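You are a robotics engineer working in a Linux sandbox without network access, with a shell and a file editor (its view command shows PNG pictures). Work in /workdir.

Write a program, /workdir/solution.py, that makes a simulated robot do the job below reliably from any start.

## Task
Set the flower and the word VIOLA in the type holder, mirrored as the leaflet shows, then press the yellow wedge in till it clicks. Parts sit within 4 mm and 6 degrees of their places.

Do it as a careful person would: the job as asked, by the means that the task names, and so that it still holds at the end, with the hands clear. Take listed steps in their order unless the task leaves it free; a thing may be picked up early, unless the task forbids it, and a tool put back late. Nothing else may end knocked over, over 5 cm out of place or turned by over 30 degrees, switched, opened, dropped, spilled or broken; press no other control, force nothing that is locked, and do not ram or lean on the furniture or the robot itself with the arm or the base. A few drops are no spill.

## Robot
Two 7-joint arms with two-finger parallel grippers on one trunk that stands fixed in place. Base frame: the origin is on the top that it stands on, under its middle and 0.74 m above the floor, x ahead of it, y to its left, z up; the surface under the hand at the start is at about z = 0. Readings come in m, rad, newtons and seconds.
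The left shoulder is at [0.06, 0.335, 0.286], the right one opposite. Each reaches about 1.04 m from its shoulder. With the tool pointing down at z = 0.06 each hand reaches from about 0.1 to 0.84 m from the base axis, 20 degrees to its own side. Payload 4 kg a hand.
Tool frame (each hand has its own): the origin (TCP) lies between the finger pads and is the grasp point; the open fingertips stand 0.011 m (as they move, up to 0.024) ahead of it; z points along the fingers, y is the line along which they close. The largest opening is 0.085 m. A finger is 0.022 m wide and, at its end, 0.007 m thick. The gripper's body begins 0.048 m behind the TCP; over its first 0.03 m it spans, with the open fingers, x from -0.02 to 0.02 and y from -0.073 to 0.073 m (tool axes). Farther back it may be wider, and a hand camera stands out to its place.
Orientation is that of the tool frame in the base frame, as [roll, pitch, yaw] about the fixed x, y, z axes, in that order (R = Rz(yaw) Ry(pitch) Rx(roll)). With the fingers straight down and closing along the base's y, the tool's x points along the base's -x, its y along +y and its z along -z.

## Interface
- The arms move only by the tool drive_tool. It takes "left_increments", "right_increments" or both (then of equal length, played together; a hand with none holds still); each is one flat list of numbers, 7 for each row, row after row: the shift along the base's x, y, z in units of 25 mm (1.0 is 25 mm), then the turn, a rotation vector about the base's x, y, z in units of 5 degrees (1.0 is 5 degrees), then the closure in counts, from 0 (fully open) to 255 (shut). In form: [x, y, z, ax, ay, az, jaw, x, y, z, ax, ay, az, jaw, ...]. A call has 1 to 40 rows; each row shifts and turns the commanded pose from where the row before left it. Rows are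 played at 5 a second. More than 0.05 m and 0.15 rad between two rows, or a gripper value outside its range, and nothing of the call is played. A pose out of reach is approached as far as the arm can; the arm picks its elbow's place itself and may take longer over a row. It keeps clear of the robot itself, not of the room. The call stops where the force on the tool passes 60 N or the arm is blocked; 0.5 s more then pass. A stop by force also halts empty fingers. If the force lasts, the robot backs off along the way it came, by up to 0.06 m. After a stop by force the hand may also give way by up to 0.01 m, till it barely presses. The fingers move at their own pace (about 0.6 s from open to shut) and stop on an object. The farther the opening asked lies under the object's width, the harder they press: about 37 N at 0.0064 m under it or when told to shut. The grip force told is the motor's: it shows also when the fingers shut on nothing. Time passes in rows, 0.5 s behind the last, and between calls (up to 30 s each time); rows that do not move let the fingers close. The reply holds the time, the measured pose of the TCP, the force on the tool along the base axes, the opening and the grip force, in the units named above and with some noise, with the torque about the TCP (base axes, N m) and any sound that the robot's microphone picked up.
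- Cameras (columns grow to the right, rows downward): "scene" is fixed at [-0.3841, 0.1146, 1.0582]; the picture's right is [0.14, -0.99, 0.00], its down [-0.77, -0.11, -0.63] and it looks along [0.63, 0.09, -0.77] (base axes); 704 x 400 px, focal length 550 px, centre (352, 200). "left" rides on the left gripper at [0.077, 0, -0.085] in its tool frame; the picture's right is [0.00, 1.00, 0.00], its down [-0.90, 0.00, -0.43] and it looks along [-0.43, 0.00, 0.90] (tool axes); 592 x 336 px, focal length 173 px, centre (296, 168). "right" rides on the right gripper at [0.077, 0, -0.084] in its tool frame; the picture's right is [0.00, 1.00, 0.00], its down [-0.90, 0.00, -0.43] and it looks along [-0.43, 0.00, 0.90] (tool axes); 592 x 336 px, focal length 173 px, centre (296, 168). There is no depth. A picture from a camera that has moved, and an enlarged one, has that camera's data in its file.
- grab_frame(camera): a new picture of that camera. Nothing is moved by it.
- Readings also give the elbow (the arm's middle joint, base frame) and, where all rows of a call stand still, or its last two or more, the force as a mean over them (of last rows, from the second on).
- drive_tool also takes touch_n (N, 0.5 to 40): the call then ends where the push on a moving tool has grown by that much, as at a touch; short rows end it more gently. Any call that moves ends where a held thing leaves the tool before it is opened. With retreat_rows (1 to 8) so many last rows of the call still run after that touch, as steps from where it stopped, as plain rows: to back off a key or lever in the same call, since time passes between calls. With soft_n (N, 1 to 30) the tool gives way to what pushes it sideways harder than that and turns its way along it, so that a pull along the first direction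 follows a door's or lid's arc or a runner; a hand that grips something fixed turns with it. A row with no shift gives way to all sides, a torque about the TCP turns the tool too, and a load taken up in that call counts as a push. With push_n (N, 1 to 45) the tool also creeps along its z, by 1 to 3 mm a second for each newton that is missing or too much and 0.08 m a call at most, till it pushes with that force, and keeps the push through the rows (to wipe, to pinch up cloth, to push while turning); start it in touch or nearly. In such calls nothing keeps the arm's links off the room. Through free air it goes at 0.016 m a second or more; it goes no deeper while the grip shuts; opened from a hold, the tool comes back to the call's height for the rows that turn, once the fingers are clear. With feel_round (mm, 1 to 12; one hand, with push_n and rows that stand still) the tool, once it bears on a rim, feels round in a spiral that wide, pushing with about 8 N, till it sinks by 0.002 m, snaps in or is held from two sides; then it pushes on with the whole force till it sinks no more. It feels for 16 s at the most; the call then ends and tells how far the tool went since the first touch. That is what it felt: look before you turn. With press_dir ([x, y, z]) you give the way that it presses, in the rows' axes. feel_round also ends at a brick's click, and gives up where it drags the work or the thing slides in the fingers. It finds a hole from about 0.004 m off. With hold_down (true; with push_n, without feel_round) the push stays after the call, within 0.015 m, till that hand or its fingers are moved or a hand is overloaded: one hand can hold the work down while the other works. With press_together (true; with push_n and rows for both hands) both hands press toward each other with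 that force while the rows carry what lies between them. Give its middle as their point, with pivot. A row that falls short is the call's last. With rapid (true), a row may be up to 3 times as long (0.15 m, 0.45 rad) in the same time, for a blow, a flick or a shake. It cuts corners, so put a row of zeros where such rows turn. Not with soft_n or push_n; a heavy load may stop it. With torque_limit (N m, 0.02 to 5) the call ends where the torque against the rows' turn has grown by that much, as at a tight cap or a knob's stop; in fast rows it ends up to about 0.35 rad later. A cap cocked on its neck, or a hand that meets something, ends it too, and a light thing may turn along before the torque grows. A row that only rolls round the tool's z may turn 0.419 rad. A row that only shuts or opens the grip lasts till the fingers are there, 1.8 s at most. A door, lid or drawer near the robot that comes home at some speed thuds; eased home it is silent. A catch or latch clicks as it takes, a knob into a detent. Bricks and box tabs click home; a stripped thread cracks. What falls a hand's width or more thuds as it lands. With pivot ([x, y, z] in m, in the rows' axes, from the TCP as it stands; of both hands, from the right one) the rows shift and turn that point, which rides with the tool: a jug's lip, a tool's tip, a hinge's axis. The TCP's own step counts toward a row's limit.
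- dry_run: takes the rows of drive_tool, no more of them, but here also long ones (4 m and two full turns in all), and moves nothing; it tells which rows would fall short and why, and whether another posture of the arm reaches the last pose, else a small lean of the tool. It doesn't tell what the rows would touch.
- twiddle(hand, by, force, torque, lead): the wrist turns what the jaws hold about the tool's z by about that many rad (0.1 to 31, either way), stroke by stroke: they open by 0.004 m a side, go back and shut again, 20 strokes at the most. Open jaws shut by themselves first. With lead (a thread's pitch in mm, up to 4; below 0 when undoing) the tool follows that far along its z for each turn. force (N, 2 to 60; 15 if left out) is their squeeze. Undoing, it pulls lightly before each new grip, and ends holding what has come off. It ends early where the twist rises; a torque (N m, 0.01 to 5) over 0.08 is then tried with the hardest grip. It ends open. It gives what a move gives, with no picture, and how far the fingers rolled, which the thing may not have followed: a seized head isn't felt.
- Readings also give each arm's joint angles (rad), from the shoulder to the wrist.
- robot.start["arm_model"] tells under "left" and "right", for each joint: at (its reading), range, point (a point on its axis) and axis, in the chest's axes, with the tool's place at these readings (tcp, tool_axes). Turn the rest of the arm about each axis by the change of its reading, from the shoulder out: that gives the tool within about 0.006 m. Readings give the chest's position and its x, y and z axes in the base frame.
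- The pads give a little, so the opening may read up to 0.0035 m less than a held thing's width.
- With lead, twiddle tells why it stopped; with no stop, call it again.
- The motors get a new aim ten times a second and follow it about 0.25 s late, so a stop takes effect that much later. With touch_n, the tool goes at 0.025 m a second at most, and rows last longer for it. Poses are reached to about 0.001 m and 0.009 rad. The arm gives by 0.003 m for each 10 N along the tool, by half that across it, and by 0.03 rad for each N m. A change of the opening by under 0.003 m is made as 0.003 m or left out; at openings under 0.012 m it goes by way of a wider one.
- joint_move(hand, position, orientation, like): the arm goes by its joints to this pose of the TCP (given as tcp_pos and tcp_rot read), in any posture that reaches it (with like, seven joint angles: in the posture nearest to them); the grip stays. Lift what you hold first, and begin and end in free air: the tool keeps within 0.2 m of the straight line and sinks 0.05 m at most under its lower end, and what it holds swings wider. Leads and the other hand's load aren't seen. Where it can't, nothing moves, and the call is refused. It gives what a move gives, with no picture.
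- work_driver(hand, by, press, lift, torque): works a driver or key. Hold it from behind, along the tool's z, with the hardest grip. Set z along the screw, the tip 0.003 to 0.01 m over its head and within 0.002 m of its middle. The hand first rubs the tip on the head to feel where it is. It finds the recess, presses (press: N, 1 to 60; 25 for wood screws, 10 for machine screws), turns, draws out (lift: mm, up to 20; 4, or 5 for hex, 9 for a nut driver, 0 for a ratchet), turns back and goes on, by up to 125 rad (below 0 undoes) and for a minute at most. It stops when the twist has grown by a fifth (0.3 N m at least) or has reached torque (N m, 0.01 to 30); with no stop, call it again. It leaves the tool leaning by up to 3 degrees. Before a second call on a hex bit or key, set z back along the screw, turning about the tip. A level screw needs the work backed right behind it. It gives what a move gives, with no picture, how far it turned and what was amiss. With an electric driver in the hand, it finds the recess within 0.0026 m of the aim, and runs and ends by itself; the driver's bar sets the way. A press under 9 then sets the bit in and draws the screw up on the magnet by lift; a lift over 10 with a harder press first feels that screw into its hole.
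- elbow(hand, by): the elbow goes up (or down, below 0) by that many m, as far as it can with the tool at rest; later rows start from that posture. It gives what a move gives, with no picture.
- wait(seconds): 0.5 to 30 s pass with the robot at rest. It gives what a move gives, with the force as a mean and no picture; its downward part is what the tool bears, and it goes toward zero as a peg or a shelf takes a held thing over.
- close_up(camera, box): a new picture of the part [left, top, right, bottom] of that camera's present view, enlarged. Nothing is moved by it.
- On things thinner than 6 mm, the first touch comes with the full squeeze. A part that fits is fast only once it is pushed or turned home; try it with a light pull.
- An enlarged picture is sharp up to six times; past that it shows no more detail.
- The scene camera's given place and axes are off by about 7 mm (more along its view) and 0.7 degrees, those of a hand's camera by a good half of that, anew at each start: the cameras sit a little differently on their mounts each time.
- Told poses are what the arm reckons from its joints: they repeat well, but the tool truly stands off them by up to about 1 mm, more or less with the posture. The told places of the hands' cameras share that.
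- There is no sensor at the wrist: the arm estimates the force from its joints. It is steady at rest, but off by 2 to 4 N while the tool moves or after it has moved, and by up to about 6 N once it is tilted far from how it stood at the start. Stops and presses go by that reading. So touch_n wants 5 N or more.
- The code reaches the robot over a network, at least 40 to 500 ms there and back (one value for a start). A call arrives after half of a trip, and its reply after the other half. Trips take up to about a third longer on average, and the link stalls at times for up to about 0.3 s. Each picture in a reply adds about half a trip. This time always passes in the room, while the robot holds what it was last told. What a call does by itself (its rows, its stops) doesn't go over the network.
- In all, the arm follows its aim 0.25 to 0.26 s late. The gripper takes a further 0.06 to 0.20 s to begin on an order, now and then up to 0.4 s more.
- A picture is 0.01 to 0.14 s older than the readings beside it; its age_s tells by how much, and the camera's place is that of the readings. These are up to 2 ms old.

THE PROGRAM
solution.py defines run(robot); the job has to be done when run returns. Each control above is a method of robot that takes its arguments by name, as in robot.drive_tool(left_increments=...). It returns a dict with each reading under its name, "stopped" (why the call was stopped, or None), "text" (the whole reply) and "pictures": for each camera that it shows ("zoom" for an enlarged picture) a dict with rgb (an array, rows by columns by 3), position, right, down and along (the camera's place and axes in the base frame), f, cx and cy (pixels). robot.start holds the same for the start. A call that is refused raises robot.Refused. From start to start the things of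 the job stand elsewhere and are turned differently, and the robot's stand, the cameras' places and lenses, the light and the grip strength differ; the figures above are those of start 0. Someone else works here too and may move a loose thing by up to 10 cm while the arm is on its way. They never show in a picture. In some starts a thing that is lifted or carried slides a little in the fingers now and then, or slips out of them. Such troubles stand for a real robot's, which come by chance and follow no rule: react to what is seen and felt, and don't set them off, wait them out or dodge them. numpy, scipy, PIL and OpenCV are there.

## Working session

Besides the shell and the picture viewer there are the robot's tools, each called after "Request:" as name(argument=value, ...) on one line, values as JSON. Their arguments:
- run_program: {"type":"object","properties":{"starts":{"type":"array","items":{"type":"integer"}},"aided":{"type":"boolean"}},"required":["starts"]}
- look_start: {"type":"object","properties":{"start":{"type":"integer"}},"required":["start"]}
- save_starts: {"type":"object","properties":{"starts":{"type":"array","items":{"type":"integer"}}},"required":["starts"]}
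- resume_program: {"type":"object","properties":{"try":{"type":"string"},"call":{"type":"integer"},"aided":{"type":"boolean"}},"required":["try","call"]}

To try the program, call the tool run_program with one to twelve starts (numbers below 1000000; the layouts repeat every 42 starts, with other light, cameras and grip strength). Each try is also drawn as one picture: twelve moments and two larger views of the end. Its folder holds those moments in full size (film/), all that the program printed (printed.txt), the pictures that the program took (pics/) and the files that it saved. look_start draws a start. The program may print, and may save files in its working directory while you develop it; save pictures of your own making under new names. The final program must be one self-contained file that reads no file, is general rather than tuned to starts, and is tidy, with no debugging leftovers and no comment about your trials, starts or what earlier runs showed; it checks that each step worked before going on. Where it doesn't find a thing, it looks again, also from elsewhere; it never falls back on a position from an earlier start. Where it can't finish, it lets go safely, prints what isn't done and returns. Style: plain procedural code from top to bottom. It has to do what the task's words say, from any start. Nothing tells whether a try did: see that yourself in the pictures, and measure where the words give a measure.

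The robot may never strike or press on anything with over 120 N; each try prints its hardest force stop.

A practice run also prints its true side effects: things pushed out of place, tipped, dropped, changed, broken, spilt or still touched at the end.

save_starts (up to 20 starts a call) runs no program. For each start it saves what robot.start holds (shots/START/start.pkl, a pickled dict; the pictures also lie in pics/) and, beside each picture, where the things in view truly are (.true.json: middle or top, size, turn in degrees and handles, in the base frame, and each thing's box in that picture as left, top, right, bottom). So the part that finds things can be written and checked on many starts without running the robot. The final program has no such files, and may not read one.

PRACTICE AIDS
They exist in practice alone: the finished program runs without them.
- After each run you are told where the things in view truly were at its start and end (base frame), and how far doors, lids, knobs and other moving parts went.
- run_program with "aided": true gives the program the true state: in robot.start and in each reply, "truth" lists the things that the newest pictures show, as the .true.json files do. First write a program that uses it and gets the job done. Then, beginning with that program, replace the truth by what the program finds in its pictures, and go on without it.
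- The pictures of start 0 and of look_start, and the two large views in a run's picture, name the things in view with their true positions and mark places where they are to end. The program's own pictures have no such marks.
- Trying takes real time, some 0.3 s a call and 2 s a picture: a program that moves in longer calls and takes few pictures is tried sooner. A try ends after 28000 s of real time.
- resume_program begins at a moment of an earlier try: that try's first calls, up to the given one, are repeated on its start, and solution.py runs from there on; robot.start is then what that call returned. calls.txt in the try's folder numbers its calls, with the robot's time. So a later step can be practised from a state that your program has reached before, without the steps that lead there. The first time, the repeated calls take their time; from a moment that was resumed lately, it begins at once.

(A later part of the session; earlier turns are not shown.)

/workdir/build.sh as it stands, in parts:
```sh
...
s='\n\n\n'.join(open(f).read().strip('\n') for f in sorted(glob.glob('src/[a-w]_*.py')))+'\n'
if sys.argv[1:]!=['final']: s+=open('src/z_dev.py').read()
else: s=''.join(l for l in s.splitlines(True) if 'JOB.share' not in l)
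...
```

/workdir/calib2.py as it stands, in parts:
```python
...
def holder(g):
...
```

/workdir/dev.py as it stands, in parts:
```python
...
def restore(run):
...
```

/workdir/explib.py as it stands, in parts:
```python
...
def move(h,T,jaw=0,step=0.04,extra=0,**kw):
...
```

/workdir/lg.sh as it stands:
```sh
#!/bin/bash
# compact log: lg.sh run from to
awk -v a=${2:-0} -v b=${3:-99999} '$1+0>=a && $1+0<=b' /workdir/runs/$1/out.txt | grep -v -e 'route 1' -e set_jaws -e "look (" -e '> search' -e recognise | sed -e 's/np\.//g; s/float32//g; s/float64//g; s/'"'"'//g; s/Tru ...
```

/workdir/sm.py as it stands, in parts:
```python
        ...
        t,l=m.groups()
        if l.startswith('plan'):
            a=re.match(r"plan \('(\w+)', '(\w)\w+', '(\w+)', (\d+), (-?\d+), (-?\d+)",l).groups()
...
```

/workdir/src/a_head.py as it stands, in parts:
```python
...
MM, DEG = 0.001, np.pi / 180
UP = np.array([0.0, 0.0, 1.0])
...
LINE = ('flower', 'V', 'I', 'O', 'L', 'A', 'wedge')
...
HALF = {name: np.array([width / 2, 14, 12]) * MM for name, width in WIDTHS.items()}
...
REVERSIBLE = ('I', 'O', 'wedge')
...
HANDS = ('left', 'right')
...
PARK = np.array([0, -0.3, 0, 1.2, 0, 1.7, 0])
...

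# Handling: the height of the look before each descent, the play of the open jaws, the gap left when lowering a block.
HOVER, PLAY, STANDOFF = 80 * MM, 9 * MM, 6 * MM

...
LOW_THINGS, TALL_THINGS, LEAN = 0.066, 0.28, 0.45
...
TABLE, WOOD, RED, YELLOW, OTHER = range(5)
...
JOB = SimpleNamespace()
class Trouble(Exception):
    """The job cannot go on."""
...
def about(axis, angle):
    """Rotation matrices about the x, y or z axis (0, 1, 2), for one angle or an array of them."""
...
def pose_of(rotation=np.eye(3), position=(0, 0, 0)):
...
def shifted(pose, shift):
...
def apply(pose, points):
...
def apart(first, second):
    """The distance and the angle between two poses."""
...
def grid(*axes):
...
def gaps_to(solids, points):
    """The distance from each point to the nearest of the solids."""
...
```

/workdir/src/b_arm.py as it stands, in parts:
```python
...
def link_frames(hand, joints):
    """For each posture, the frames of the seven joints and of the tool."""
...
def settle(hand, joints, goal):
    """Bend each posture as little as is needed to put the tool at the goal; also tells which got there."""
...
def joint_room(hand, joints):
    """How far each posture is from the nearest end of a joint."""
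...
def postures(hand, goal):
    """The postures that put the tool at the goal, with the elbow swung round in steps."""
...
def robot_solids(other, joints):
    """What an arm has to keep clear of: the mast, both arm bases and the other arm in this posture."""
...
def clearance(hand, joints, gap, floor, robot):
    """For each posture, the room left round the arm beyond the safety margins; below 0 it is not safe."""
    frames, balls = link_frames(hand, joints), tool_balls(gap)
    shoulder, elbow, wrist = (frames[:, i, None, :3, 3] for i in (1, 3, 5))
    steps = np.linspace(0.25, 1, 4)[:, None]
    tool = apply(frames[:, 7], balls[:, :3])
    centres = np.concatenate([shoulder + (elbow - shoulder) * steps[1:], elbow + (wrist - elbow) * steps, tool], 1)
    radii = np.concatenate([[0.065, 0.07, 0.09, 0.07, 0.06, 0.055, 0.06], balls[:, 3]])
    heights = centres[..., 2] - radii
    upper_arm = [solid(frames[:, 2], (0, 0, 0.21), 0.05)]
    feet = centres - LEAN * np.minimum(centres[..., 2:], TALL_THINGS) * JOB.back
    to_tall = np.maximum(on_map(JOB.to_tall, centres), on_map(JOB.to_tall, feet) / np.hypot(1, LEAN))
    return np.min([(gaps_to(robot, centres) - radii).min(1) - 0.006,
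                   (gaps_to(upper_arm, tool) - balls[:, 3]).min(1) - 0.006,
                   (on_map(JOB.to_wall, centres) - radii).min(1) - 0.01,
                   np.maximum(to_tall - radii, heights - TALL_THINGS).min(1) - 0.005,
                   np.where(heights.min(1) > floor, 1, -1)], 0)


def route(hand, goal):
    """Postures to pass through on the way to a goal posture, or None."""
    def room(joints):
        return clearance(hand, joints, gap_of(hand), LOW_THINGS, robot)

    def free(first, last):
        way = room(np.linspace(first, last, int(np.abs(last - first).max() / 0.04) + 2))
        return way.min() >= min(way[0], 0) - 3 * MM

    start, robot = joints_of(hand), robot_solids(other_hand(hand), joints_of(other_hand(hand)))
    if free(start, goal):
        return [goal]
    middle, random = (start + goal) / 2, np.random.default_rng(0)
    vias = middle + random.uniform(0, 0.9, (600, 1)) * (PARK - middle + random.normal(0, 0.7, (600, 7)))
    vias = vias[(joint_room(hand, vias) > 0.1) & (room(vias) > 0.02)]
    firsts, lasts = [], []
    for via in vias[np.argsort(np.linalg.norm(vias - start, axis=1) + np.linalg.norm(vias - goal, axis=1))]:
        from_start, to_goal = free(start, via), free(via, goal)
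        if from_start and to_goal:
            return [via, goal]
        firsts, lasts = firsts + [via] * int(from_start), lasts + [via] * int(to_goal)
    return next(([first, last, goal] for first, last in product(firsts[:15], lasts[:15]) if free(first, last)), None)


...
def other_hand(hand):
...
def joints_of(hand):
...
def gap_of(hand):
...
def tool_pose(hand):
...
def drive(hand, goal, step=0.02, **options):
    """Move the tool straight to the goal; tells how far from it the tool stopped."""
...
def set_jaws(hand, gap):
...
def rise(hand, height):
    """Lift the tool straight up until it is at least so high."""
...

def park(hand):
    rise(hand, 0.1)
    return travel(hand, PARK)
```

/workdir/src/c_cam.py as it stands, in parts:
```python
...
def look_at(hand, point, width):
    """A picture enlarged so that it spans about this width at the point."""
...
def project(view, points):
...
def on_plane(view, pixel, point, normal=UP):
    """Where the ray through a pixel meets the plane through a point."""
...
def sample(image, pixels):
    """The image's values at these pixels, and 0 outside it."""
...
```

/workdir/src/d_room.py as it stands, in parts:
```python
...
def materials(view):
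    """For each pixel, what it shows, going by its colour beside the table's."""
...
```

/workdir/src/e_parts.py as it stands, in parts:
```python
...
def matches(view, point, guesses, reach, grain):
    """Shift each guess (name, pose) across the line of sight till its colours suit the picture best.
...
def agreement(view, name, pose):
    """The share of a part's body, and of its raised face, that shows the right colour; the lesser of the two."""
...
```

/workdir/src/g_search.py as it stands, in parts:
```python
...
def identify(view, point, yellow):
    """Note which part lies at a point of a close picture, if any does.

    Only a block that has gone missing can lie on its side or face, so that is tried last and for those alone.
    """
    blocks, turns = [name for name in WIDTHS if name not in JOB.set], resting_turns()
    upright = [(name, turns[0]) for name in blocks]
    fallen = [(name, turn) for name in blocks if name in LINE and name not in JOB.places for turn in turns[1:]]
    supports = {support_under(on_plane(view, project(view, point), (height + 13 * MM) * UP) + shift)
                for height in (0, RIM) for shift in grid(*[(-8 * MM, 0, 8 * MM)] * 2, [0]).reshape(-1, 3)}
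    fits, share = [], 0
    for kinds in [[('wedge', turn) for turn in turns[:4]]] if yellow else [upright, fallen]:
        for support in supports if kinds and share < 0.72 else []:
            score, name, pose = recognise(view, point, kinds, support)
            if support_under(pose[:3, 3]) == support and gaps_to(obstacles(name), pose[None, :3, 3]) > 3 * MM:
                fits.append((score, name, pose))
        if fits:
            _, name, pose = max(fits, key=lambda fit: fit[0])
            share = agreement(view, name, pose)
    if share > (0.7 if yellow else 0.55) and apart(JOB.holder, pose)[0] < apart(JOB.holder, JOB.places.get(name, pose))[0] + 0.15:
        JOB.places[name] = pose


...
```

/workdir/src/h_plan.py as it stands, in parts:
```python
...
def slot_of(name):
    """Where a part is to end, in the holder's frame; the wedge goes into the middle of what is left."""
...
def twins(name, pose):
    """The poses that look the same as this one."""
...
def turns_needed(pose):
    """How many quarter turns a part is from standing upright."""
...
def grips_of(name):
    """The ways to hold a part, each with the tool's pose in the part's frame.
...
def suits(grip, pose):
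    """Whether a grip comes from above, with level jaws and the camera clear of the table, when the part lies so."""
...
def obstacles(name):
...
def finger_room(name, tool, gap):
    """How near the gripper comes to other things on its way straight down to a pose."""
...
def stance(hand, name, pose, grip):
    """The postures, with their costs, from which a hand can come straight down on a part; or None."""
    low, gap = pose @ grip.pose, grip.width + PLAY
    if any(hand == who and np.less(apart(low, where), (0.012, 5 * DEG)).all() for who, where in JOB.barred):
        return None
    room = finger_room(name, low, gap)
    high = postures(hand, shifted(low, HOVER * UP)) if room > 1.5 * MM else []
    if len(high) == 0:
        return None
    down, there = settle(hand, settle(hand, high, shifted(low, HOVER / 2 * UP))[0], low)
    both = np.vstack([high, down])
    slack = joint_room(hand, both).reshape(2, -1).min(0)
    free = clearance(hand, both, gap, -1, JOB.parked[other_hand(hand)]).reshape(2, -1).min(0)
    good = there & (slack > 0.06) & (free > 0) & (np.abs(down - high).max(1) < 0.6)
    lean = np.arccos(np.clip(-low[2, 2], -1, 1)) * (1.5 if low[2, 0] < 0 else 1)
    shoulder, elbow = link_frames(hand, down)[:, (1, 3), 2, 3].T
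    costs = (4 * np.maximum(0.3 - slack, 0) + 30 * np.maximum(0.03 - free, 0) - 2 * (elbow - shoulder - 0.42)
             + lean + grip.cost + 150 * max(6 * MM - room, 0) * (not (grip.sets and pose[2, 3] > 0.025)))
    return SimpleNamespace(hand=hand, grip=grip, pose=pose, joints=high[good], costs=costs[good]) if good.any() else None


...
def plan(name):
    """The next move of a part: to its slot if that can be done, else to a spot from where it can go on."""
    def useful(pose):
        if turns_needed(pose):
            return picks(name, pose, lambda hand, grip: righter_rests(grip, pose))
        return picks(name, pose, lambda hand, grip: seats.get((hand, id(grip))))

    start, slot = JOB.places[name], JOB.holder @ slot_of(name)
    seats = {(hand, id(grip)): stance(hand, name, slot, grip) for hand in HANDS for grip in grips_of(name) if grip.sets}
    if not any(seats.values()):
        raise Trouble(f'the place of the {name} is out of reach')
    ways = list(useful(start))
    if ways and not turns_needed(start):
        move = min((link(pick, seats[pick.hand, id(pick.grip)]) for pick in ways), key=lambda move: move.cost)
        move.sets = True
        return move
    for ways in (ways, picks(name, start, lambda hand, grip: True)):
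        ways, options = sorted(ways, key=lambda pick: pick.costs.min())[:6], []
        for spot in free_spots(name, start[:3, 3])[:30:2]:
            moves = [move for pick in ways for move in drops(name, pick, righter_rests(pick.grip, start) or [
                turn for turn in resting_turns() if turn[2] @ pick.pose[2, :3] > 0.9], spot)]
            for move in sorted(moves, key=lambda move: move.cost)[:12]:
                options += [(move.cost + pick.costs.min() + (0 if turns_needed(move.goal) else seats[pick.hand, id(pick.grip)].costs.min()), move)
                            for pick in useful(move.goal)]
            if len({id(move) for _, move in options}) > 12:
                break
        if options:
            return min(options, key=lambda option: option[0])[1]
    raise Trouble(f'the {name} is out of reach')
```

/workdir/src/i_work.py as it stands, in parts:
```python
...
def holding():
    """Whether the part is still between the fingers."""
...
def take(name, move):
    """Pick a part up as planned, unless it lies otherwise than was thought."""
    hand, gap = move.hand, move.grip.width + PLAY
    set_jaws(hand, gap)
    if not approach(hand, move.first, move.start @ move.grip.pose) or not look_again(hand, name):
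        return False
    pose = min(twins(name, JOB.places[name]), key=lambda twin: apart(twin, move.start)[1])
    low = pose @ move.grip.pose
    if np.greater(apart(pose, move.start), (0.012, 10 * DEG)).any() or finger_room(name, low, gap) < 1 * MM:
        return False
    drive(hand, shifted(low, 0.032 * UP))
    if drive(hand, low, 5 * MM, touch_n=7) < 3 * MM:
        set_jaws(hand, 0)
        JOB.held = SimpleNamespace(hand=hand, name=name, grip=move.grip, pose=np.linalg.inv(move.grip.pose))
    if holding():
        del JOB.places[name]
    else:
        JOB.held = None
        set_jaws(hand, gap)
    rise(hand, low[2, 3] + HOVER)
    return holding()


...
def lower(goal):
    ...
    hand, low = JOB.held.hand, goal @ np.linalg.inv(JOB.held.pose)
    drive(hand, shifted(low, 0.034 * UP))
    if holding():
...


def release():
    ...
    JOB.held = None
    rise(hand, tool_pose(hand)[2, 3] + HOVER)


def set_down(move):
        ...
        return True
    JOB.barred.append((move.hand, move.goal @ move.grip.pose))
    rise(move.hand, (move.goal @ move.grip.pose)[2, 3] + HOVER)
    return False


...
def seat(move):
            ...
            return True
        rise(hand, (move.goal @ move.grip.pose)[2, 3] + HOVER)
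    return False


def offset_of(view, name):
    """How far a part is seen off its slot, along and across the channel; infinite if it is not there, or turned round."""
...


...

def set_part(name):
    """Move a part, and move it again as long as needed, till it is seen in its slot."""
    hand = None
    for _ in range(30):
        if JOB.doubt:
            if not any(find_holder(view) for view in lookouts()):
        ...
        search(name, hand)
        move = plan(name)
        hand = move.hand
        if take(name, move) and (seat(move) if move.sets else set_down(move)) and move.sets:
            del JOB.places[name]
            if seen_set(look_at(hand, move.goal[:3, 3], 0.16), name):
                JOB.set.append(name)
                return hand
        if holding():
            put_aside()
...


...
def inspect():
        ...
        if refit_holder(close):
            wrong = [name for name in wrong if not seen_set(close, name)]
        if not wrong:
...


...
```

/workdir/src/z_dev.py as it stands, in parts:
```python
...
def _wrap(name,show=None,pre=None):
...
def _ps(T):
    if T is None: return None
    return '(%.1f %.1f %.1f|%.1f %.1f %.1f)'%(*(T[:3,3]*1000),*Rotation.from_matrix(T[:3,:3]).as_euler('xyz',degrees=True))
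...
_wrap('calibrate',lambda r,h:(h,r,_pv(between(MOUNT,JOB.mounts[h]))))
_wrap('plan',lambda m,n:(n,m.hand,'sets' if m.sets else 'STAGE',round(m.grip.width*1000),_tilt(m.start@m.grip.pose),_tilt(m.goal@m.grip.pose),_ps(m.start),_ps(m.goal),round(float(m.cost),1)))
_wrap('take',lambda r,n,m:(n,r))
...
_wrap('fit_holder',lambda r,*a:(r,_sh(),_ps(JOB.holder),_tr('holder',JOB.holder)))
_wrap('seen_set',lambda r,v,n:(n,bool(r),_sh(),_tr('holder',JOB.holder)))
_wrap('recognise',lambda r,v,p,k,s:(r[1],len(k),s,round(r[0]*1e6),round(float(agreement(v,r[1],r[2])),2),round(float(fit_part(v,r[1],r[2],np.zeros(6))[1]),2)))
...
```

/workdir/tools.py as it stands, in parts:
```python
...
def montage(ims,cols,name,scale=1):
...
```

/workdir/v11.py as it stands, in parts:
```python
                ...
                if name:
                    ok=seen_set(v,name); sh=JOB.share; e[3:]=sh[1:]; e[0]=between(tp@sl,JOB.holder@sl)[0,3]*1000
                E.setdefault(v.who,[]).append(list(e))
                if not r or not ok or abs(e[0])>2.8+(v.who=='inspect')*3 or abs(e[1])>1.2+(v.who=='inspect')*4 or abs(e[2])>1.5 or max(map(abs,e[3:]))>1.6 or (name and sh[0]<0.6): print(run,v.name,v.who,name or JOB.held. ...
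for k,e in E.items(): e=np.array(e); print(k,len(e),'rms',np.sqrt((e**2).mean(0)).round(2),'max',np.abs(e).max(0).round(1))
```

```bash
cd /workdir && python - <<'P'
p='src/i_work.py'; s=open(p).read()
a=s.index('def offset_of'); b=s.index('def set_part')
s=s[:a]+'''def offset_of(view, name, least):
    """How far a block is seen off its slot, along and across the channel.

    It is infinite if the block is turned round, or if less than the given share of it shows the right colour.
    """
    slot, line = JOB.holder @ slot_of(name), JOB.set
    guesses = [(name, slot @ pose_of(about(2, turn))) for turn in ([0] if name in REVERSIBLE else [0, np.pi])]
    JOB.set = [other for other in line if other != name]
    pose = matches(view, slot[:3, 3], guesses, 7 * MM, 0.3 * MM)[0][2]
    JOB.set = line
    seen_top, due_top = (apply(either, HALF[name] * UP)[0] for either in (pose, slot))
    offset = (on_plane(view, project(view, seen_top), due_top) - due_top) @ slot[:3, :2]
    JOB.share = agreement(view, name, pose), *(offset / MM)
    return offset if agreement(view, name, pose) > least and apart(slot, pose)[1] < 1 else np.full(2, np.inf)


def seen_set(view, name, least):
    """Whether a picture shows a part in its slot; the block before it fixes the holder's place along the channel."""
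    along = 0 if name == LINE[0] else offset_of(view, LINE[LINE.index(name) - 1], least)[0]
    if np.isfinite(along):
        JOB.holder = shifted(JOB.holder, along * JOB.holder[:3, 0])
    if name == 'wedge':
        top = apply(JOB.holder @ slot_of(name), grid((-5, 0, 5), (-11, 0, 11), [15]).reshape(-1, 3) * MM)
        JOB.share = sample(materials(view) == YELLOW, project(view, top)).mean(), 0, 0
        return sample(materials(view) == YELLOW, project(view, top)).mean() > 0.85
    return np.abs(offset_of(view, name, least)).max() < 3.3 * MM


'''+s[b:]
s=s.replace("seen_set(look_at(hand, move.goal[:3, 3], 0.16), name)","seen_set(look_at(hand, move.goal[:3, 3], 0.16), name, 0.65)")
s=s.replace("seen_set(close, name)","seen_set(close, name, 0.4)")
open(p,'w').write(s)
p='src/z_dev.py'; s=open(p).read()
s=s.replace("_wrap('seen_set',lambda r,v,n:","_wrap('seen_set',lambda r,v,n,l:")
open(p,'w').write(s)
P
sed -i 's/ok=seen_set(v,name);/ok=seen_set(v,name,0.4 if v.who=="inspect" else 0.65);/; s/(name and sh\[0\]<0.6)/(name and sh[0]<(0.99 if name=="wedge" else 0.55 if v.who=="inspect" else 0.78))/' v11.py; OMP_NUM_THREADS=1 python v11.py 018 017 | grep -v check_holder; W=200 ./lg.sh 018_start20 95 115; W=200 ./lg.sh 018_start19 115 160
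```

```text
017_start12 37r set_part O True True [-0.7 -0.4 -0.2 -1.6  0.3] [ 0.89 -1.62  0.3 ]
017_start7 49l set_part L True False [-4.6 -0.3 -0.4 -3.6  0. ] [ 0.94 -3.62  0.02]
017_start7 67l set_part L True False [-4.9 -0.7  0.6 -0.9  0.3] [ 0.57 -0.9   0.33]
018_start1 25l set_part flower True True [ 1.  -0.9 -1.6  0.3  0.3] [0.91 0.32 0.3 ]
018_start10 26r set_part V True True [ 0.6 -1.6 -0.1  0.   0.3] [0.89 0.   0.3 ]
018_start2 20l set_part flower True True [ 2.7 -1.2 -0.4  0.3  0.3] [0.89 0.33 0.3 ]
018_start2 50l inspect I True True [-1.8  3.5 -0.5  1.   1.4] [0.5  1.03 1.36]
018_start20 20l set_part flower True True [-1.8 -0.6 -0.1  2.3  0.3] [0.9  2.28 0.3 ]
set_part 75 rms [1.44 0.51 0.46 0.63 0.35] max [4.9 1.6 1.6 3.6 1.2]
inspect 49 rms [1.84 3.22 0.36 0.35 0.4 ] max [3.4 4.8 0.6 1.1 1.4]
  96.0 travel (l, True, [1.54, 0.74, 0.3, 1.38, -0.23, 1.06, -2.68], (170.3 -209.8 132.1|179.9 -0.1 85.0)) 
  96.0 measure_held ([0.82, (0.0 0.0 0.0|-0.0 -0.0 -0.0)], TE(0.2 -0.3|0.2) z109.0) 
  96.0 fit_holder (True, [0.7, 0.0, 0.0], (173.0 -177.0 0.0|0.0 0.0 -95.1), TE(-0.0 -0.0|-0.1) z14.0) 
 101.3 drive (l, z43.0, err, [-0.1, -0.3, 8.6], F, [-0.7, -0.4, 2.5], gap, 0.0281, STOP, {touch_n: 6}) 
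 101.3 lower -0.4 
 105.2 drive (l, z52.3, err, [0.5, 6.8, -0.1], F, [-0.1, 1.0, 0.3], gap, 0.0281, STOP, {touch_n: 6}) 
 107.8 seat True 
 107.8 fit_holder (True, [0.61, 15.0, 15.0], (173.1 -177.3 0.0|0.0 -0.0 -94.7), TE(0.1 -0.3|0.3) z14.0) 
 107.8 measure_set (V, True, [0.73, 0.86, (0.1 0.0 0.9|0.2 -0.6 -0.4)], TE(0.2 0.2|-0.1) z29.0) 
 107.8 > let_go ()
 107.8 route None 
 107.8 travel (l, False, [0.0, -0.3, 0.0, 1.2, 0.0, 1.7, 0.0], (169.8 -211.3 133.1|179.9 -0.1 85.0)) 
 107.8 travel (r, True, [0.0, -0.3, 0.0, 1.2, 0.0, 1.7, 0.0], (341.7 -328.8 617.7|179.9 -31.1 0.1)) 
 107.8 route None 
 107.8 travel (l, False, [0.0, -0.3, 0.0, 1.2, 0.0, 1.7, 0.0], (169.8 -211.3 133.1|179.9 -0.1 85.0)) 
 107.8 travel (r, True, [0.0, -0.3, 0.0, 1.2, 0.0, 1.7, 0.0], (341.7 -328.8 617.7|179.9 -31.1 0.1)) 
 110.3 END cpu 14
 115.8 drive (r, z35.8, err, [0.1, -0.1, -0.7], F, [-0.2, -0.3, 2.6], gap, 0.0378, , {touch_n: 7}) 
 118.7 take (I, True) 
 118.7 travel (l, True, [0.0, -0.3, 0.0, 1.2, 0.0, 1.7, 0.0], (341.9 328.6 617.8|-179.9 -30.9 0.1)) 
 122.5 travel (r, True, [0.97, 0.3, 0.0, 2.17, -0.0, 0.67, -2.38], (240.4 -66.1 132.1|179.8 -0.1 -80.9)) 
 122.5 measure_held ([0.81, (0.5 -0.0 0.0|0.0 0.0 -0.0)], TE(0.3 -0.7|0.1) z110.0) 
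 122.5 fit_holder (True, [0.61, 8.0, 8.0], (242.4 -80.3 0.0|-0.0 0.0 98.3), TE(0.4 -1.3|-0.7) z14.0) 
 127.8 drive (r, z43.0, err, [-0.5, -0.5, 8.9], F, [-0.8, -0.9, 3.6], gap, 0.0282, STOP, {touch_n: 6}) 
 127.8 lower -0.1 
 131.8 drive (r, z52.6, err, [1.2, -6.0, 0.0], F, [0.6, -2.3, 0.6], gap, 0.0282, STOP, {touch_n: 6}) 
 134.4 seat True 
 134.4 fit_holder (True, [0.56, 19.0, 16.0], (242.5 -83.6 0.0|-0.0 0.0 98.8), TE(0.5 -4.6|-0.2) z14.0) 
 134.4 measure_set (I, False, [0.67, 0.81, (3.6 -0.9 0.3|0.2 -0.6 -0.1)], ) 
 143.3 travel (r, True, [0.0, -0.3, 0.0, 1.2, 0.0, 1.7, 0.0], (341.0 -328.5 618.6|-179.9 -30.8 -0.4)) 
 144.7 travel (l, True, [0.0, -0.1, 0.0, 1.35, 0.0, 1.9, 0.0], (313.2 328.3 493.6|-179.9 0.2 0.1)) 
 144.7 fit_holder (True, [0.76, 25.03, 26.0], (244.0 -79.1 0.0|-0.0 0.0 98.8), TE(2.0 -0.1|-0.2) z14.0) 
 144.7 fit_holder (True, [0.76, 25.58, 26.0], (243.9 -79.1 0.0|-0.0 0.0 98.8), TE(1.9 -0.1|-0.2) z14.0) 
 144.7 identify [236.0, -83.0] False None [(I, (241.8 -68.4 31.0|180.0 0.0 124.3), 0.59, TE(1.8 -7.4|25.3) z29.0)]
 144.7 > let_go ()
 148.8 travel (l, True, [0.0, -0.3, 0.0, 1.2, 0.0, 1.7, 0.0], (341.4 329.1 618.6|-179.9 -30.8 0.1)) 
 148.8 travel (r, True, [0.0, -0.3, 0.0, 1.2, 0.0, 1.7, 0.0], (341.4 -328.4 618.3|-179.9 -30.7 -0.4)) 
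 148.8 travel (l, True, [0.0, -0.3, 0.0, 1.2, 0.0, 1.7, 0.0], (341.4 329.1 618.6|-179.9 -30.8 0.1)) 
 148.8 travel (r, True, [0.0, -0.3, 0.0, 1.2, 0.0, 1.7, 0.0], (341.4 -328.4 618.3|-179.9 -30.7 -0.4)) 
 151.5 END cpu 18
```

```bash
cd /workdir && cat > t20.py <<'P'
from v1 import *
L=restore('018_start20'); JOB.set=list(JOB.set)
for n,p in JOB.places.items(): print(n,ps(p))
ims=[v.rgb for v in L if v.who=='survey'][:4]; montage(ims,2,'m.png')
JOB.reading=dict(L[-1].reading)
q=joints_of('left'); robot=robot_solids('right',joints_of('right'))
print(clearance('left',np.linspace(q,PARK,12),gap_of('left'),LOW_THINGS,robot).round(3))
print(link_frames('left',np.linspace(q,PARK,12))[:,7,:3,3].round(2))
pose=JOB.places['I']
for hand in HANDS:
  for g in grips_of('I'):
    for tw in twins('I',pose):
      if suits(g,tw):
        low=tw@g.pose; high=postures(hand,shifted(low,HOVER*UP))
        if len(high)==0: continue
        down,there=settle(hand,settle(hand,high,shifted(low,HOVER/2*UP))[0],low)
        fr=clearance(hand,np.vstack([high,down]),g.width+PLAY,-1,JOB.parked[other_hand(hand)]).reshape(2,-1); sl=joint_room(hand,np.vstack([high,down])).reshape(2,-1).min(0)
        k=np.where(there&(sl>0.06),fr.min(0),-9).argmax()
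        if fr[:,k].min()>-0.02: print(hand,round(g.width*1000),g.sets,low[:3,2].round(2),low[:3,0].round(2),'room',round(finger_room('I',low,g.width+PLAY)*1000,1),fr[:,k].round(3),sl[k].round(2),there[k])
P
OMP_NUM_THREADS=1 python t20.py
```

```text
wedge (297.2 -263.0 7.8|22.9 -90.0 0.0)
A (309.0 -151.1 11.8|0.0 -0.0 76.7)
O (160.6 -7.0 11.8|-0.0 -0.0 -106.5)
T (177.8 38.6 11.8|0.0 0.0 -87.8)
I (86.3 -27.7 11.8|0.0 -0.0 103.6)
L (66.3 -115.0 11.8|-0.0 -0.0 -70.7)
F (178.7 -378.5 11.8|-0.0 -0.0 -96.6)
[ 0.04   0.055  0.046  0.069  0.069  0.055  0.035  0.01  -0.01  -0.02
 -0.02  -0.01 ]
[[ 0.17 -0.21  0.13]
 [ 0.23 -0.19  0.19]
 [ 0.29 -0.17  0.24]
 [ 0.34 -0.12  0.29]
 [ 0.39 -0.07  0.35]
 [ 0.42 -0.02  0.4 ]
 [ 0.44  0.05  0.44]
 [ 0.44  0.11  0.49]
 [ 0.44  0.18  0.53]
 [ 0.42  0.24  0.56]
 [ 0.38  0.29  0.59]
 [ 0.34  0.33  0.62]]
left 28 False [-0.15  0.62 -0.77] [ 0.18 -0.74 -0.64] room 19.6 [-0.01  -0.015] 0.39 True
left 28 False [-0.15  0.62 -0.77] [-0.18  0.74  0.64] room 21.5 [-0.01  -0.015] 0.16 True
left 28 True [-0.08  0.33 -0.94] [ 0.22 -0.91 -0.34] room 30.0 [-0.004  0.008] 0.78 True
left 28 True [-0.08  0.33 -0.94] [-0.22  0.91  0.34] room 30.0 [-0.004  0.008] 0.14 True
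left 28 True [-0.04  0.17 -0.98] [ 0.23 -0.96 -0.17] room 28.8 [-0.004 -0.006] 0.57 True
left 28 True [-0.04  0.17 -0.98] [-0.23  0.96  0.17] room 28.8 [-0.004 -0.006] 0.57 True
left 28 True [-0.  0. -1.] [ 0.24 -0.97 -0.  ] room 26.5 [-0.006 -0.019] 0.38 True
left 28 True [-0.  0. -1.] [-0.24  0.97  0.  ] room 26.5 [-0.006 -0.019] 0.38 True
left 28 True [-0.04  0.17 -0.98] [-0.23  0.96  0.17] room 27.0 [-0.011 -0.017] 0.52 True
left 28 True [-0.04  0.17 -0.98] [ 0.23 -0.96 -0.17] room 27.0 [-0.011 -0.017] 0.52 True
left 28 True [-0.08  0.33 -0.94] [-0.22  0.91  0.34] room 27.2 [-0.011 -0.005] 0.31 True
left 28 True [-0.08  0.33 -0.94] [ 0.22 -0.91 -0.34] room 27.2 [-0.011 -0.005] 0.31 True
left 28 True [-0.12  0.49 -0.87] [-0.2   0.84  0.5 ] room 27.2 [-0.011  0.006] 0.2 True
left 28 True [-0.12  0.49 -0.87] [ 0.2  -0.84 -0.5 ] room 27.2 [-0.011  0.006] 0.2 True
left 28 False [-0.15  0.62 -0.77] [-0.18  0.74  0.64] room 21.5 [-0.01  -0.015] 0.16 True
left 28 False [-0.15  0.62 -0.77] [ 0.18 -0.74 -0.64] room 19.6 [-0.01  -0.015] 0.39 True
left 12 False [-0.74 -0.18 -0.64] [-0.62 -0.15  0.77] room 12.7 [-0.003  0.021] 0.13 True
left 12 False [-0.62 -0.15 -0.77] [ 0.74  0.18 -0.64] room 23.2 [-0.004  0.021] 0.4 True
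left 12 False [-0.62 -0.15 -0.77] [-0.74 -0.18  0.64] room 23.2 [-0.004  0.021] 0.4 True
left 12 False [-0.49 -0.12 -0.87] [ 0.84  0.2  -0.5 ] room 32.8 [-0.005  0.017] 0.38 True
left 12 False [-0.49 -0.12 -0.87] [-0.84 -0.2   0.5 ] room 32.8 [-0.005  0.018] 0.38 True
left 12 False [-0.33 -0.08 -0.94] [ 0.91  0.22 -0.34] room 39.0 [-0.005  0.003] 0.24 True
left 12 False [-0.33 -0.08 -0.94] [-0.91 -0.22  0.34] room 39.0 [-0.005  0.007] 0.36 True
left 12 False [-0.17 -0.04 -0.98] [ 0.96  0.23 -0.17] room 45.0 [-0.005 -0.007] 0.34 True
left 12 False [-0.17 -0.04 -0.98] [-0.96 -0.23  0.17] room 45.0 [-0.005 -0.007] 0.34 True
left 12 False [-0.17 -0.04 -0.98] [-0.96 -0.23  0.17] room 45.0 [-0.005 -0.007] 0.34 True
left 12 False [-0.17 -0.04 -0.98] [ 0.96  0.23 -0.17] room 45.0 [-0.005 -0.007] 0.34 True
left 12 False [-0.33 -0.08 -0.94] [-0.91 -0.22  0.34] room 39.0 [-0.005  0.007] 0.36 True
left 12 False [-0.33 -0.08 -0.94] [ 0.91  0.22 -0.34] room 39.0 [-0.005  0.003] 0.24 True
left 12 False [-0.49 -0.12 -0.87] [-0.84 -0.2   0.5 ] room 32.8 [-0.005  0.018] 0.38 True
left 12 False [-0.49 -0.12 -0.87] [ 0.84  0.2  -0.5 ] room 32.8 [-0.005  0.017] 0.38 True
left 12 False [-0.62 -0.15 -0.77] [-0.74 -0.18  0.64] room 23.2 [-0.004  0.021] 0.4 True
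left 12 False [-0.62 -0.15 -0.77] [ 0.74  0.18 -0.64] room 23.2 [-0.004  0.021] 0.4 True
left 12 False [-0.74 -0.18 -0.64] [-0.62 -0.15  0.77] room 12.7 [-0.003  0.021] 0.13 True
right 28 True [-0.  0. -1.] [ 0.24 -0.97 -0.  ] room 26.5 [-0.006 -0.019] 0.17 True
right 28 True [-0.  0. -1.] [-0.24  0.97  0.  ] room 26.5 [-0.006 -0.019] 0.17 True
right 28 True [-0.04  0.17 -0.98] [-0.23  0.96  0.17] room 27.0 [-0.011 -0.017] 0.07 True
right 28 True [-0.04  0.17 -0.98] [ 0.23 -0.96 -0.17] room 27.0 [-0.011 -0.017] 0.07 True
right 12 False [-0.74 -0.18 -0.64] [-0.62 -0.15  0.77] room 12.7 [-0.003  0.021] 0.15 True
right 12 False [-0.62 -0.15 -0.77] [ 0.74  0.18 -0.64] room 23.2 [-0.004  0.021] 0.38 True
right 12 False [-0.62 -0.15 -0.77] [-0.74 -0.18  0.64] room 23.2 [-0.004  0.021] 0.1 True
right 12 False [-0.49 -0.12 -0.87] [ 0.84  0.2  -0.5 ] room 32.8 [-0.005  0.017] 0.44 True
right 12 False [-0.49 -0.12 -0.87] [-0.84 -0.2   0.5 ] room 32.8 [-0.005  0.018] 0.45 True
right 12 False [-0.33 -0.08 -0.94] [ 0.91  0.22 -0.34] room 39.0 [-0.005  0.003] 0.34 True
right 12 False [-0.33 -0.08 -0.94] [-0.91 -0.22  0.34] room 39.0 [-0.005  0.007] 0.35 True
right 12 False [-0.17 -0.04 -0.98] [ 0.96  0.23 -0.17] room 45.0 [-0.005 -0.007] 0.25 True
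right 12 False [-0.17 -0.04 -0.98] [-0.96 -0.23  0.17] room 45.0 [-0.005 -0.007] 0.25 True
right 12 False [-0.17 -0.04 -0.98] [-0.96 -0.23  0.17] room 45.0 [-0.005 -0.007] 0.25 True
right 12 False [-0.17 -0.04 -0.98] [ 0.96  0.23 -0.17] room 45.0 [-0.005 -0.007] 0.25 True
right 12 False [-0.33 -0.08 -0.94] [-0.91 -0.22  0.34] room 39.0 [-0.005  0.007] 0.35 True
right 12 False [-0.33 -0.08 -0.94] [ 0.91  0.22 -0.34] room 39.0 [-0.005  0.003] 0.34 True
right 12 False [-0.49 -0.12 -0.87] [-0.84 -0.2   0.5 ] room 32.8 [-0.005  0.018] 0.45 True
right 12 False [-0.49 -0.12 -0.87] [ 0.84  0.2  -0.5 ] room 32.8 [-0.005  0.017] 0.44 True
right 12 False [-0.62 -0.15 -0.77] [-0.74 -0.18  0.64] room 23.2 [-0.004  0.021] 0.1 True
right 12 False [-0.62 -0.15 -0.77] [ 0.74  0.18 -0.64] room 23.2 [-0.004  0.021] 0.38 True
right 12 False [-0.74 -0.18 -0.64] [-0.62 -0.15  0.77] room 12.7 [-0.003  0.021] 0.15 True<sys>:0: UserWarning: Gimbal lock detected. Setting third angle to zero since it is not possible to uniquely determine all angles.
```

View /workdir/m.png

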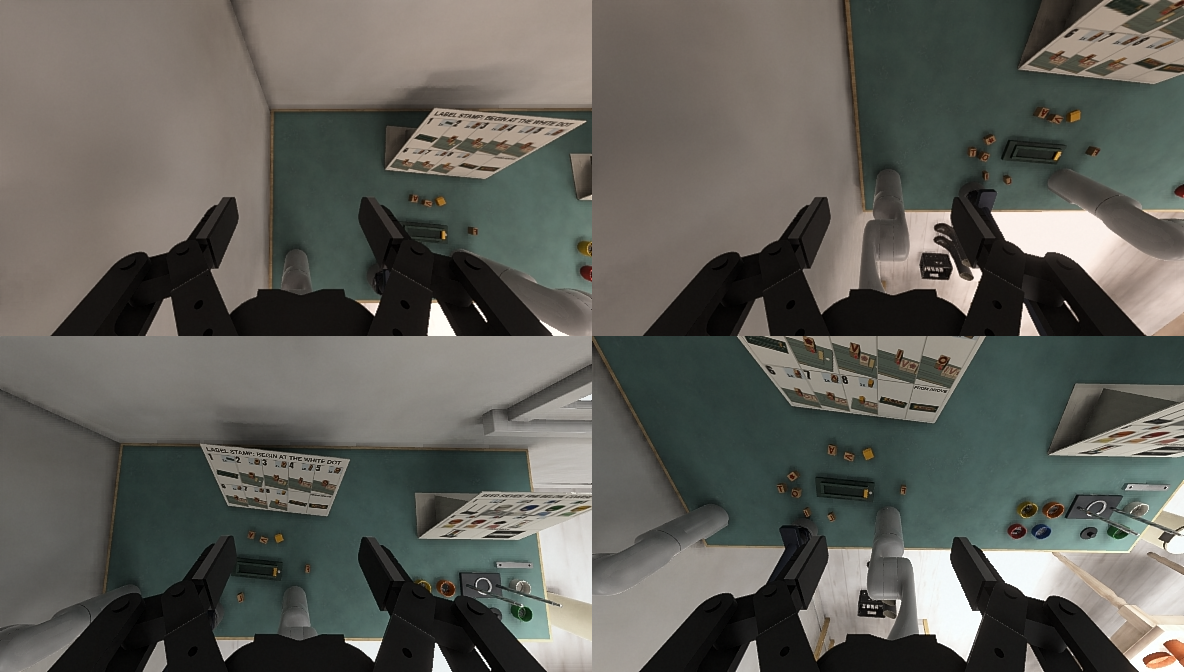

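```bash
cd /workdir && W=260 ./lg.sh 018_start10 66 80; W=200 ./lg.sh 018_start1 29 70
```

```text
  66.0 seat True 
  66.0 fit_holder (True, [0.57, 7.0, 7.0], (87.1 138.2 0.0|0.0 -0.0 -10.2), TE(-0.9 0.2|-0.2) z14.0) 
  66.0 measure_set (flower, True, [1.0, 0.92, (-0.4 -0.7 1.6|0.1 -1.0 0.4)], TE(-1.3 0.7|0.2) z29.0) 
  66.0 plan (V, right, sets, 28, -30, -30, (113.3 241.7 11.8|0.0 0.0 20.2), (121.1 132.1 28.0|0.0 -0.0 -10.2), 4.1) 
  66.0 travel (l, True, [0.0, -0.3, 0.0, 1.2, 0.0, 1.7, 0.0], (341.9 328.8 617.5|-180.0 -30.7 0.1)) 
  75.0 travel (r, True, [1.26, 1.05, 0.0, 0.88, -0.4, 1.56, -0.83], (117.6 243.4 117.7|-180.0 30.0 20.1)) 
  75.0 identify [112.0, 241.0] False None [(V, (111.0 241.1 11.8|-0.0 0.0 21.1), 0.87, TE(0.0 0.1|0.1) z13.0)]
  75.0    TEXT drive_tool ["right hand out of reach, approached as far as the arm can: row 2 (row 2: the arm would meet the robots body; short by 0.005 m and 0.0 rad)"]
  77.1    TEXT drive_tool ["right hand out of reach, approached as far as the arm can: row 1 (row 1: the arm would meet the robots body; short by 0.005 m and 0.0 rad)"]
  78.0 drive (r, z38.1, err, [0.5, 0.3, 53.3], F, [1.1, 0.3, 0.5], gap, 0.0368, , {touch_n: 7}) 
  79.0 take (V, False) 
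  79.0 plan (V, right, sets, 28, -30, -30, (111.0 241.1 11.8|-0.0 0.0 21.1), (121.1 132.1 28.0|0.0 -0.0 -10.2), 3.7) 
  79.0 travel (l, True, [0.0, -0.3, 0.0, 1.2, 0.0, 1.7, 0.0], (341.9 328.8 617.5|-180.0 -30.7 0.1)) 
  79.0 travel (r, True, [1.26, 1.05, 0.0, 0.88, -0.4, 1.56, -0.82], (117.0 243.3 118.1|-179.9 29.9 20.6)) 
  79.0    TEXT dry_run ["right hand would fall short: row 1, 2, 3, 4, 5 (row 1: the arm would meet the robots body; short by 0.015 m and 0.0 rad; no clear posture reaches the last pose from here"]
  79.0 take (V, False) 
  79.0 plan (V, right, STAGE, 21, -20, -20, (111.0 241.1 11.8|-0.0 0.0 21.1), (350.0 50.0 11.8|0.0 0.0 -30.0), 2.3) cpu 3.6
  29.2 travel (r, True, [0.0, -0.1, 0.0, 1.35, 0.0, 1.9, 0.0], (313.8 -328.6 494.2|179.9 0.7 0.2)) 
  29.2 fit_holder (True, [0.85, 10.0, 10.0], (296.5 127.5 -0.0|0.0 -0.0 36.6), TE(3.5 -0.5|-0.4) z14.0) 
  29.2 fit_holder (True, [0.85, 10.0, 10.0], (296.5 127.5 -0.0|0.0 -0.0 36.6), TE(3.5 -0.5|-0.4) z14.0) 
  29.2 identify [234.0, 402.0] True None [(wedge, (233.3 402.1 7.8|-9.5 -90.0 0.0), 0.92, TE(3.3 -0.9|-0.5) z8.0)]
  29.2 identify [387.0, 250.0] False None [(O, (386.5 251.4 11.8|-0.0 0.0 -145.1), 0.82, TE(3.5 -0.6|-0.1) z13.0)]
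  29.2 identify [440.0, 398.0] False None [(T, (439.7 397.4 11.8|0.0 0.0 -129.9), 0.84, )]
  29.2 identify [362.0, 334.0] False None [(flower, (362.1 334.3 11.8|0.0 -0.0 12.8), 0.86, TE(3.1 -0.7|-0.2) z13.0)]
  29.2 identify [203.0, 323.0] False None [(V, (203.1 322.8 11.8|0.0 0.0 129.2), 0.73, TE(3.1 -1.2|0.2) z13.0)]
  29.2 identify [242.0, 232.0] False None [(L, (242.2 232.1 11.8|0.0 -0.0 -124.4), 0.78, TE(3.2 0.1|-1.4) z13.0)]
  29.2 identify [87.0, 141.0] False None [(A, (86.8 140.8 11.8|-0.0 -0.0 -67.8), 0.75, TE(3.8 -1.2|0.2) z13.0)]
  29.2 identify [144.0, 100.0] False None [(F, (144.1 100.0 11.8|0.0 -0.0 -141.7), 0.76, )]
  29.2 identify [319.0, 368.0] False None [(I, (319.9 368.0 11.8|0.0 0.0 140.4), 0.77, TE(2.9 0.0|0.4) z13.0)]
  29.2 identify [-253.0, -162.0] True None []
  29.2 identify [-314.0, -87.0] False None []
  29.2 identify [-306.0, -214.0] True None []
  29.2 plan (flower, left, sets, 28, 0, 0, (362.1 334.3 11.8|0.0 -0.0 12.8), (341.5 160.9 28.0|0.0 -0.0 36.6), 1.2) 
  49.6 travel (r, True, [0.0, -0.3, 0.0, 1.2, 0.0, 1.7, 0.0], (341.6 -328.8 618.3|179.7 -30.9 0.2)) 
  55.7 travel (l, True, [-0.02, 0.31, 0.0, 2.25, -0.0, 0.59, -0.2], (362.3 334.2 115.7|180.0 0.1 12.6)) 
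  55.7 identify [361.0, 336.0] False None [(flower, (360.4 334.8 11.8|0.0 0.0 12.6), 0.9, TE(1.4 -0.2|-0.4) z13.0)]
  55.7 identify [322.0, 371.0] False None []
  62.5 drive (l, z35.8, err, [0.1, -0.3, -0.6], F, [-0.8, -0.2, 0.7], gap, 0.0367, , {touch_n: 7}) 
  67.8 take (flower, False) 
  67.8 plan (flower, left, sets, 28, 0, 0, (360.4 334.8 11.8|0.0 0.0 12.6), (341.5 160.9 28.0|0.0 -0.0 36.6), 0.9) 
  67.8 travel (r, True, [0.0, -0.3, 0.0, 1.2, 0.0, 1.7, 0.0], (341.7 -328.8 618.5|179.7 -30.8 0.2)) 
  67.8 travel (l, True, [-0.02, 0.31, 0.0, 2.25, -0.0, 0.59, -0.2], (359.9 334.8 116.1|180.0 0.0 12.6)) 
  67.8 identify [321.0, 370.0] False None []
  67.8 identify [402.0, 362.0] False None [(flower, (411.5 360.8 11.8|0.0 -0.0 22.5), 0.61, TE(0.5 -0.2|0.5) z13.0)]
  67.8 take (flower, False) cpu 3.4
  67.8 plan (flower, left, sets, 28, 0, 0, (411.5 360.8 11.8|0.0 -0.0 22.5), (341.5 160.9 28.0|0.0 -0.0 36.6), 0.6) 
  67.8 travel (r, True, [0.0, -0.3, 0.0, 1.2, 0.0, 1.7, 0.0], (341.7 -328.8 618.5|179.7 -30.8 0.2)) 
```

```bash
cd /workdir && python - <<'P'
def sub(p,*pairs):
    s=open(p).read()
    for a,b in pairs:
        assert a in s,(p,a)
        s=s.replace(a,b)
    open(p,'w').write(s)
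sub('src/a_head.py',("""# Handling: the height of the look before each descent, the play of the open jaws, the gap left when lowering a block.
HOVER, PLAY, STANDOFF = 80 * MM, 9 * MM, 6 * MM""","""# Handling: the height of the look before each descent, the height from which that goes straight down,
# the play of the open jaws, and the gap left to the neighbour when a block is lowered.
HOVER, PLUNGE, PLAY, STANDOFF = 80 * MM, 33 * MM, 9 * MM, 6 * MM"""))
sub('src/b_arm.py',
("np.where(heights.min(1) > floor, 1, -1)], 0)","heights.min(1) - floor], 0)"),
("""        return way.min() >= min(way[0], 0) - 3 * MM
""","""        return way.min() >= min(way[0], way[-1], 0) - 3 * MM
"""),
("""    if free(start, goal):
        return [goal]
""","""    if room(goal) < min(room(PARK), 0) - 3 * MM:
        return None
    if free(start, goal):
        return [goal]
"""),
("""def park(hand):""",'''def above(pose):
    """Where the tool waits over a pose: straight above it, unless that is too near to the mast."""
    outward = pose[:3, 3] * [1, 1, 0]
    return shifted(pose, HOVER * UP + outward * max(0.125 / np.linalg.norm(outward) - 1, 0))


def retreat(hand, low):
    rise(hand, low[2, 3] + PLUNGE)
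    drive(hand, above(low))


def park(hand):'''))
sub('src/h_plan.py',
("postures(hand, shifted(low, HOVER * UP))","postures(hand, above(low))"),
("""    down, there = settle(hand, settle(hand, high, shifted(low, HOVER / 2 * UP))[0], low)
    both = np.vstack([high, down])
    slack = joint_room(hand, both).reshape(2, -1).min(0)
    free = clearance(hand, both, gap, -1, JOB.parked[other_hand(hand)]).reshape(2, -1).min(0)
""","""    halfway = settle(hand, high, shifted(low, PLUNGE * UP))[0]
    down, there = settle(hand, halfway, low)
    way = np.vstack([high, halfway, down])
    slack = joint_room(hand, way).reshape(3, -1).min(0)
    free = clearance(hand, way, gap, -1, JOB.parked[other_hand(hand)]).reshape(3, -1).min(0)
"""),
("""    \"\"\"The next move of a part: to its slot if that can be done, else to a spot from where it can go on.\"\"\"""","""    \"\"\"The next move of a part: to its slot if that can be done, else to a spot from where it can go on; or None.\"\"\""""),
("        raise Trouble(f'the place of the {name} is out of reach')","        return None"),
("    raise Trouble(f'the {name} is out of reach')","    return None"))
sub('src/g_search.py',
("gaps_to(obstacles(name), pose[None, :3, 3]) > 3 * MM","gaps_to(obstacles(name), pose[None, :3, 3]) > 1 * MM"),
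("""    if share > (0.7 if yellow else 0.55) and apart(JOB.holder, pose)[0] < apart(JOB.holder, JOB.places.get(name, pose))[0] + 0.15:
        JOB.places[name] = pose
""","""    if fits and share > (0.7 if yellow or turns_needed(pose) else 0.55):
        if apart(JOB.holder, pose)[0] < apart(JOB.holder, JOB.places.get(name, pose))[0] + 0.15:
            JOB.places[name] = pose
"""))
sub('src/i_work.py',
("""    drive(hand, shifted(low, 0.032 * UP))
    if drive(hand, low, 5 * MM, touch_n=7) < 3 * MM:
        set_jaws(hand, 0)
        JOB.held = SimpleNamespace(hand=hand, name=name, grip=move.grip, pose=np.linalg.inv(move.grip.pose))
""","""    drive(hand, shifted(low, PLUNGE * UP))
    if drive(hand, low, 5 * MM, touch_n=7) < 3 * MM:
        set_jaws(hand, 0)
        JOB.held = SimpleNamespace(hand=hand, name=name, grip=move.grip, pose=np.linalg.inv(move.grip.pose))
    else:
        JOB.barred.append((hand, low))
"""),
("    rise(hand, low[2, 3] + HOVER)\n    return holding()","    retreat(hand, low)\n    return holding()"),
("shifted(low, 0.034 * UP)","shifted(low, PLUNGE * UP)"),
("    rise(hand, tool_pose(hand)[2, 3] + HOVER)\n","    retreat(hand, JOB.aims[hand])\n"),
("""    JOB.barred.append((move.hand, move.goal @ move.grip.pose))
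    rise(move.hand, (move.goal @ move.grip.pose)[2, 3] + HOVER)
""","""    if holding():
        JOB.barred.append((move.hand, move.goal @ move.grip.pose))
    retreat(move.hand, move.goal @ move.grip.pose)
"""),
("""        rise(hand, (move.goal @ move.grip.pose)[2, 3] + HOVER)
    return False
""","""        retreat(hand, move.goal @ move.grip.pose)
    JOB.barred.append((hand, move.goal @ move.grip.pose))
    return False
"""),
("""    hand = None
    for _ in range(30):
""","""    hand, fresh_starts = None, 2
    for _ in range(30):
"""),
("""        move = plan(name)
        hand = move.hand
""","""        move = plan(name)
        if move is None:
            if not fresh_starts:
                raise Trouble(f'the {name} cannot be reached')
            hand, fresh_starts, JOB.places, JOB.barred = None, fresh_starts - 1, {}, []
            continue
        hand = move.hand
"""))
sub('src/z_dev.py',("_wrap('plan',lambda m,n:(n,","_wrap('plan',lambda m,n:'NOPLAN' if m is None else (n,"))
sub('sm.py',("        if l.startswith('plan'):","        if 'NOPLAN' in l: o.append(' NOPLAN')\n        elif l.startswith('plan'):"))
P
./build.sh; cat t8.py; sed -n '/^def set_part/,/^def let_go/p' src/i_work.py
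```

```text
1396 lines
from t3 import *
import dev
# offline planning on all saved layouts, with true places and a room map from the truth
L=restore('013_start4'); base=dict(vars(JOB))
cells=grid(*(CORNER[i] + (np.arange(CELLS[i]) + 0.5) * CELL for i in (0, 1)), [0])[:, :, 0]
U={}
def setup(s):
    st=load(s); T=truth(s); JOB.reading=dict(st)
    for h in HANDS: JOB.reading[h+'_joint angles']=PARK
    JOB.holder=true_pose(T['type holder']); JOB.places={NM[n]:true_pose(t) for n,t in T.items() if n in NM}; JOB.set={}; JOB.barred=[]
    JOB.parked={h:robot_solids(h,PARK) for h in HANDS}
    lf=T['leaflet']; JOB.to_tall=gaps_to([solid(pose_of(about(2,lf['yaw']*DEG),lf['centre']),np.array(lf['size'])/2+0.01)],cells)
    a=lf['yaw']*DEG; u=about(2,a)[:,1]; u=u*np.sign(u@np.array(lf['centre'])) if lf['size'][1]<lf['size'][0] else about(2,a)[:,0]*np.sign(about(2,a)[:,0]@np.array(lf['centre'])); JOB.back=u; U[s]=u; JOB.to_wall=np.ones(CELLS); JOB.to_edge=np.ones(CELLS); JOB.to_thing=np.ones(CELLS)
    if s in S13:
        V=[v for v in log(f'013_start{s}')[0] if v.f<200]; JOB.tints={}; learn_tint(V[1]); learn_tint(V[3]); map_room(V)
def tilt(T): return np.degrees(np.arccos(min(1,-T[2,2])))*np.sign(T[2,0])
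if __name__=='__main__':
  for s in map(int,sys.argv[1:]):
    setup(s); o=f'{s}:'; tm=0
    try:
      for name in LINE:
        if name not in JOB.places: o+=f' {name}?'; continue
        o+=f' {name[0]}'
        for k in range(4):
            t=time.time(); m=plan(name); tm=max(tm,time.time()-t)
            r=finger_room(name,m.start@m.grip.pose,m.grip.width+PLAY)*1000
            o+=f"[{m.hand[0]}{'' if m.grip.width>0.027 else 'x'} {tilt(m.start@m.grip.pose):.0f}"+(f">{tilt(m.goal@m.grip.pose):.0f}" if not m.sets else '')+(f' r{r:.0f}' if r<5 else '')+(f' c{m.cost:.0f}' if m.cost>4 else '')+']'
            JOB.reading[m.hand+'_joint angles']=m.second; JOB.reading[other_hand(m.hand)+'_joint angles']=PARK
            JOB.places[name]=m.goal
            if m.sets: del JOB.places[name]; JOB.set[name]=slot_of(name); break
    except Trouble as e: o+=' TROUBLE '+str(e)
    print(o.replace('-0','0'),'t%.0f'%tm,flush=True)
def set_part(name):
    """Move a part, and move it again as long as needed, till it is seen in its slot."""
    hand, fresh_starts = None, 2
    for _ in range(30):
        if JOB.doubt:
            if not any(find_holder(view) for view in lookouts()):
                raise Trouble('the type holder is not to be seen')
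            JOB.doubt = False
        search(name, hand)
        move = plan(name)
        if move is None:
            if not fresh_starts:
                raise Trouble(f'the {name} cannot be reached')
            hand, fresh_starts, JOB.places, JOB.barred = None, fresh_starts - 1, {}, []
            continue
        hand = move.hand
        if take(name, move) and (seat(move) if move.sets else set_down(move)) and move.sets:
            del JOB.places[name]
            if seen_set(look_at(hand, move.goal[:3, 3], 0.16), name, 0.65):
                JOB.set.append(name)
                return hand
        if holding():
            put_aside()
        if holding():
            break
        JOB.held = None
    raise Trouble(f'the {name} could not be set')


def press_wedge(hand):
    """Press on the wedge with the shut fingers, harder each time, till it clicks."""
    top = JOB.holder @ shifted(slot_of('wedge'), HALF['wedge'][2] * UP)
    for force in (20, 28, 36, 40):
        set_jaws(hand, 0)
        rotation = JOB.aims[hand][:3, :3]
        lowest = TIP * rotation[:, 2] - PAD * np.clip(10 * rotation[2, 0], -1, 1) * rotation[:, 0]
        touch = pose_of(rotation, top[:3, 3] - 1 * MM * top[:3, 0] - lowest)
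        drive(hand, shifted(touch, 0.01 * UP))
        drive(hand, shifted(touch, -0.025 * UP), 2 * MM, touch_n=force)
        rise(hand, touch[2, 3] + 0.02)
        if JOB.clicked:
            return
    raise Trouble('the wedge did not click')


def inspect():
    """Look at the finished line from above; gives the parts that are not seen in their slots."""
    wrong = list(LINE)
    for view in lookouts():
        close = look_at(view.hand, JOB.holder[:3, 3], 0.3)
        if refit_holder(close):
            wrong = [name for name in wrong if not seen_set(close, name, 0.4)]
        if not wrong:
            break
    return wrong


def let_go():
```

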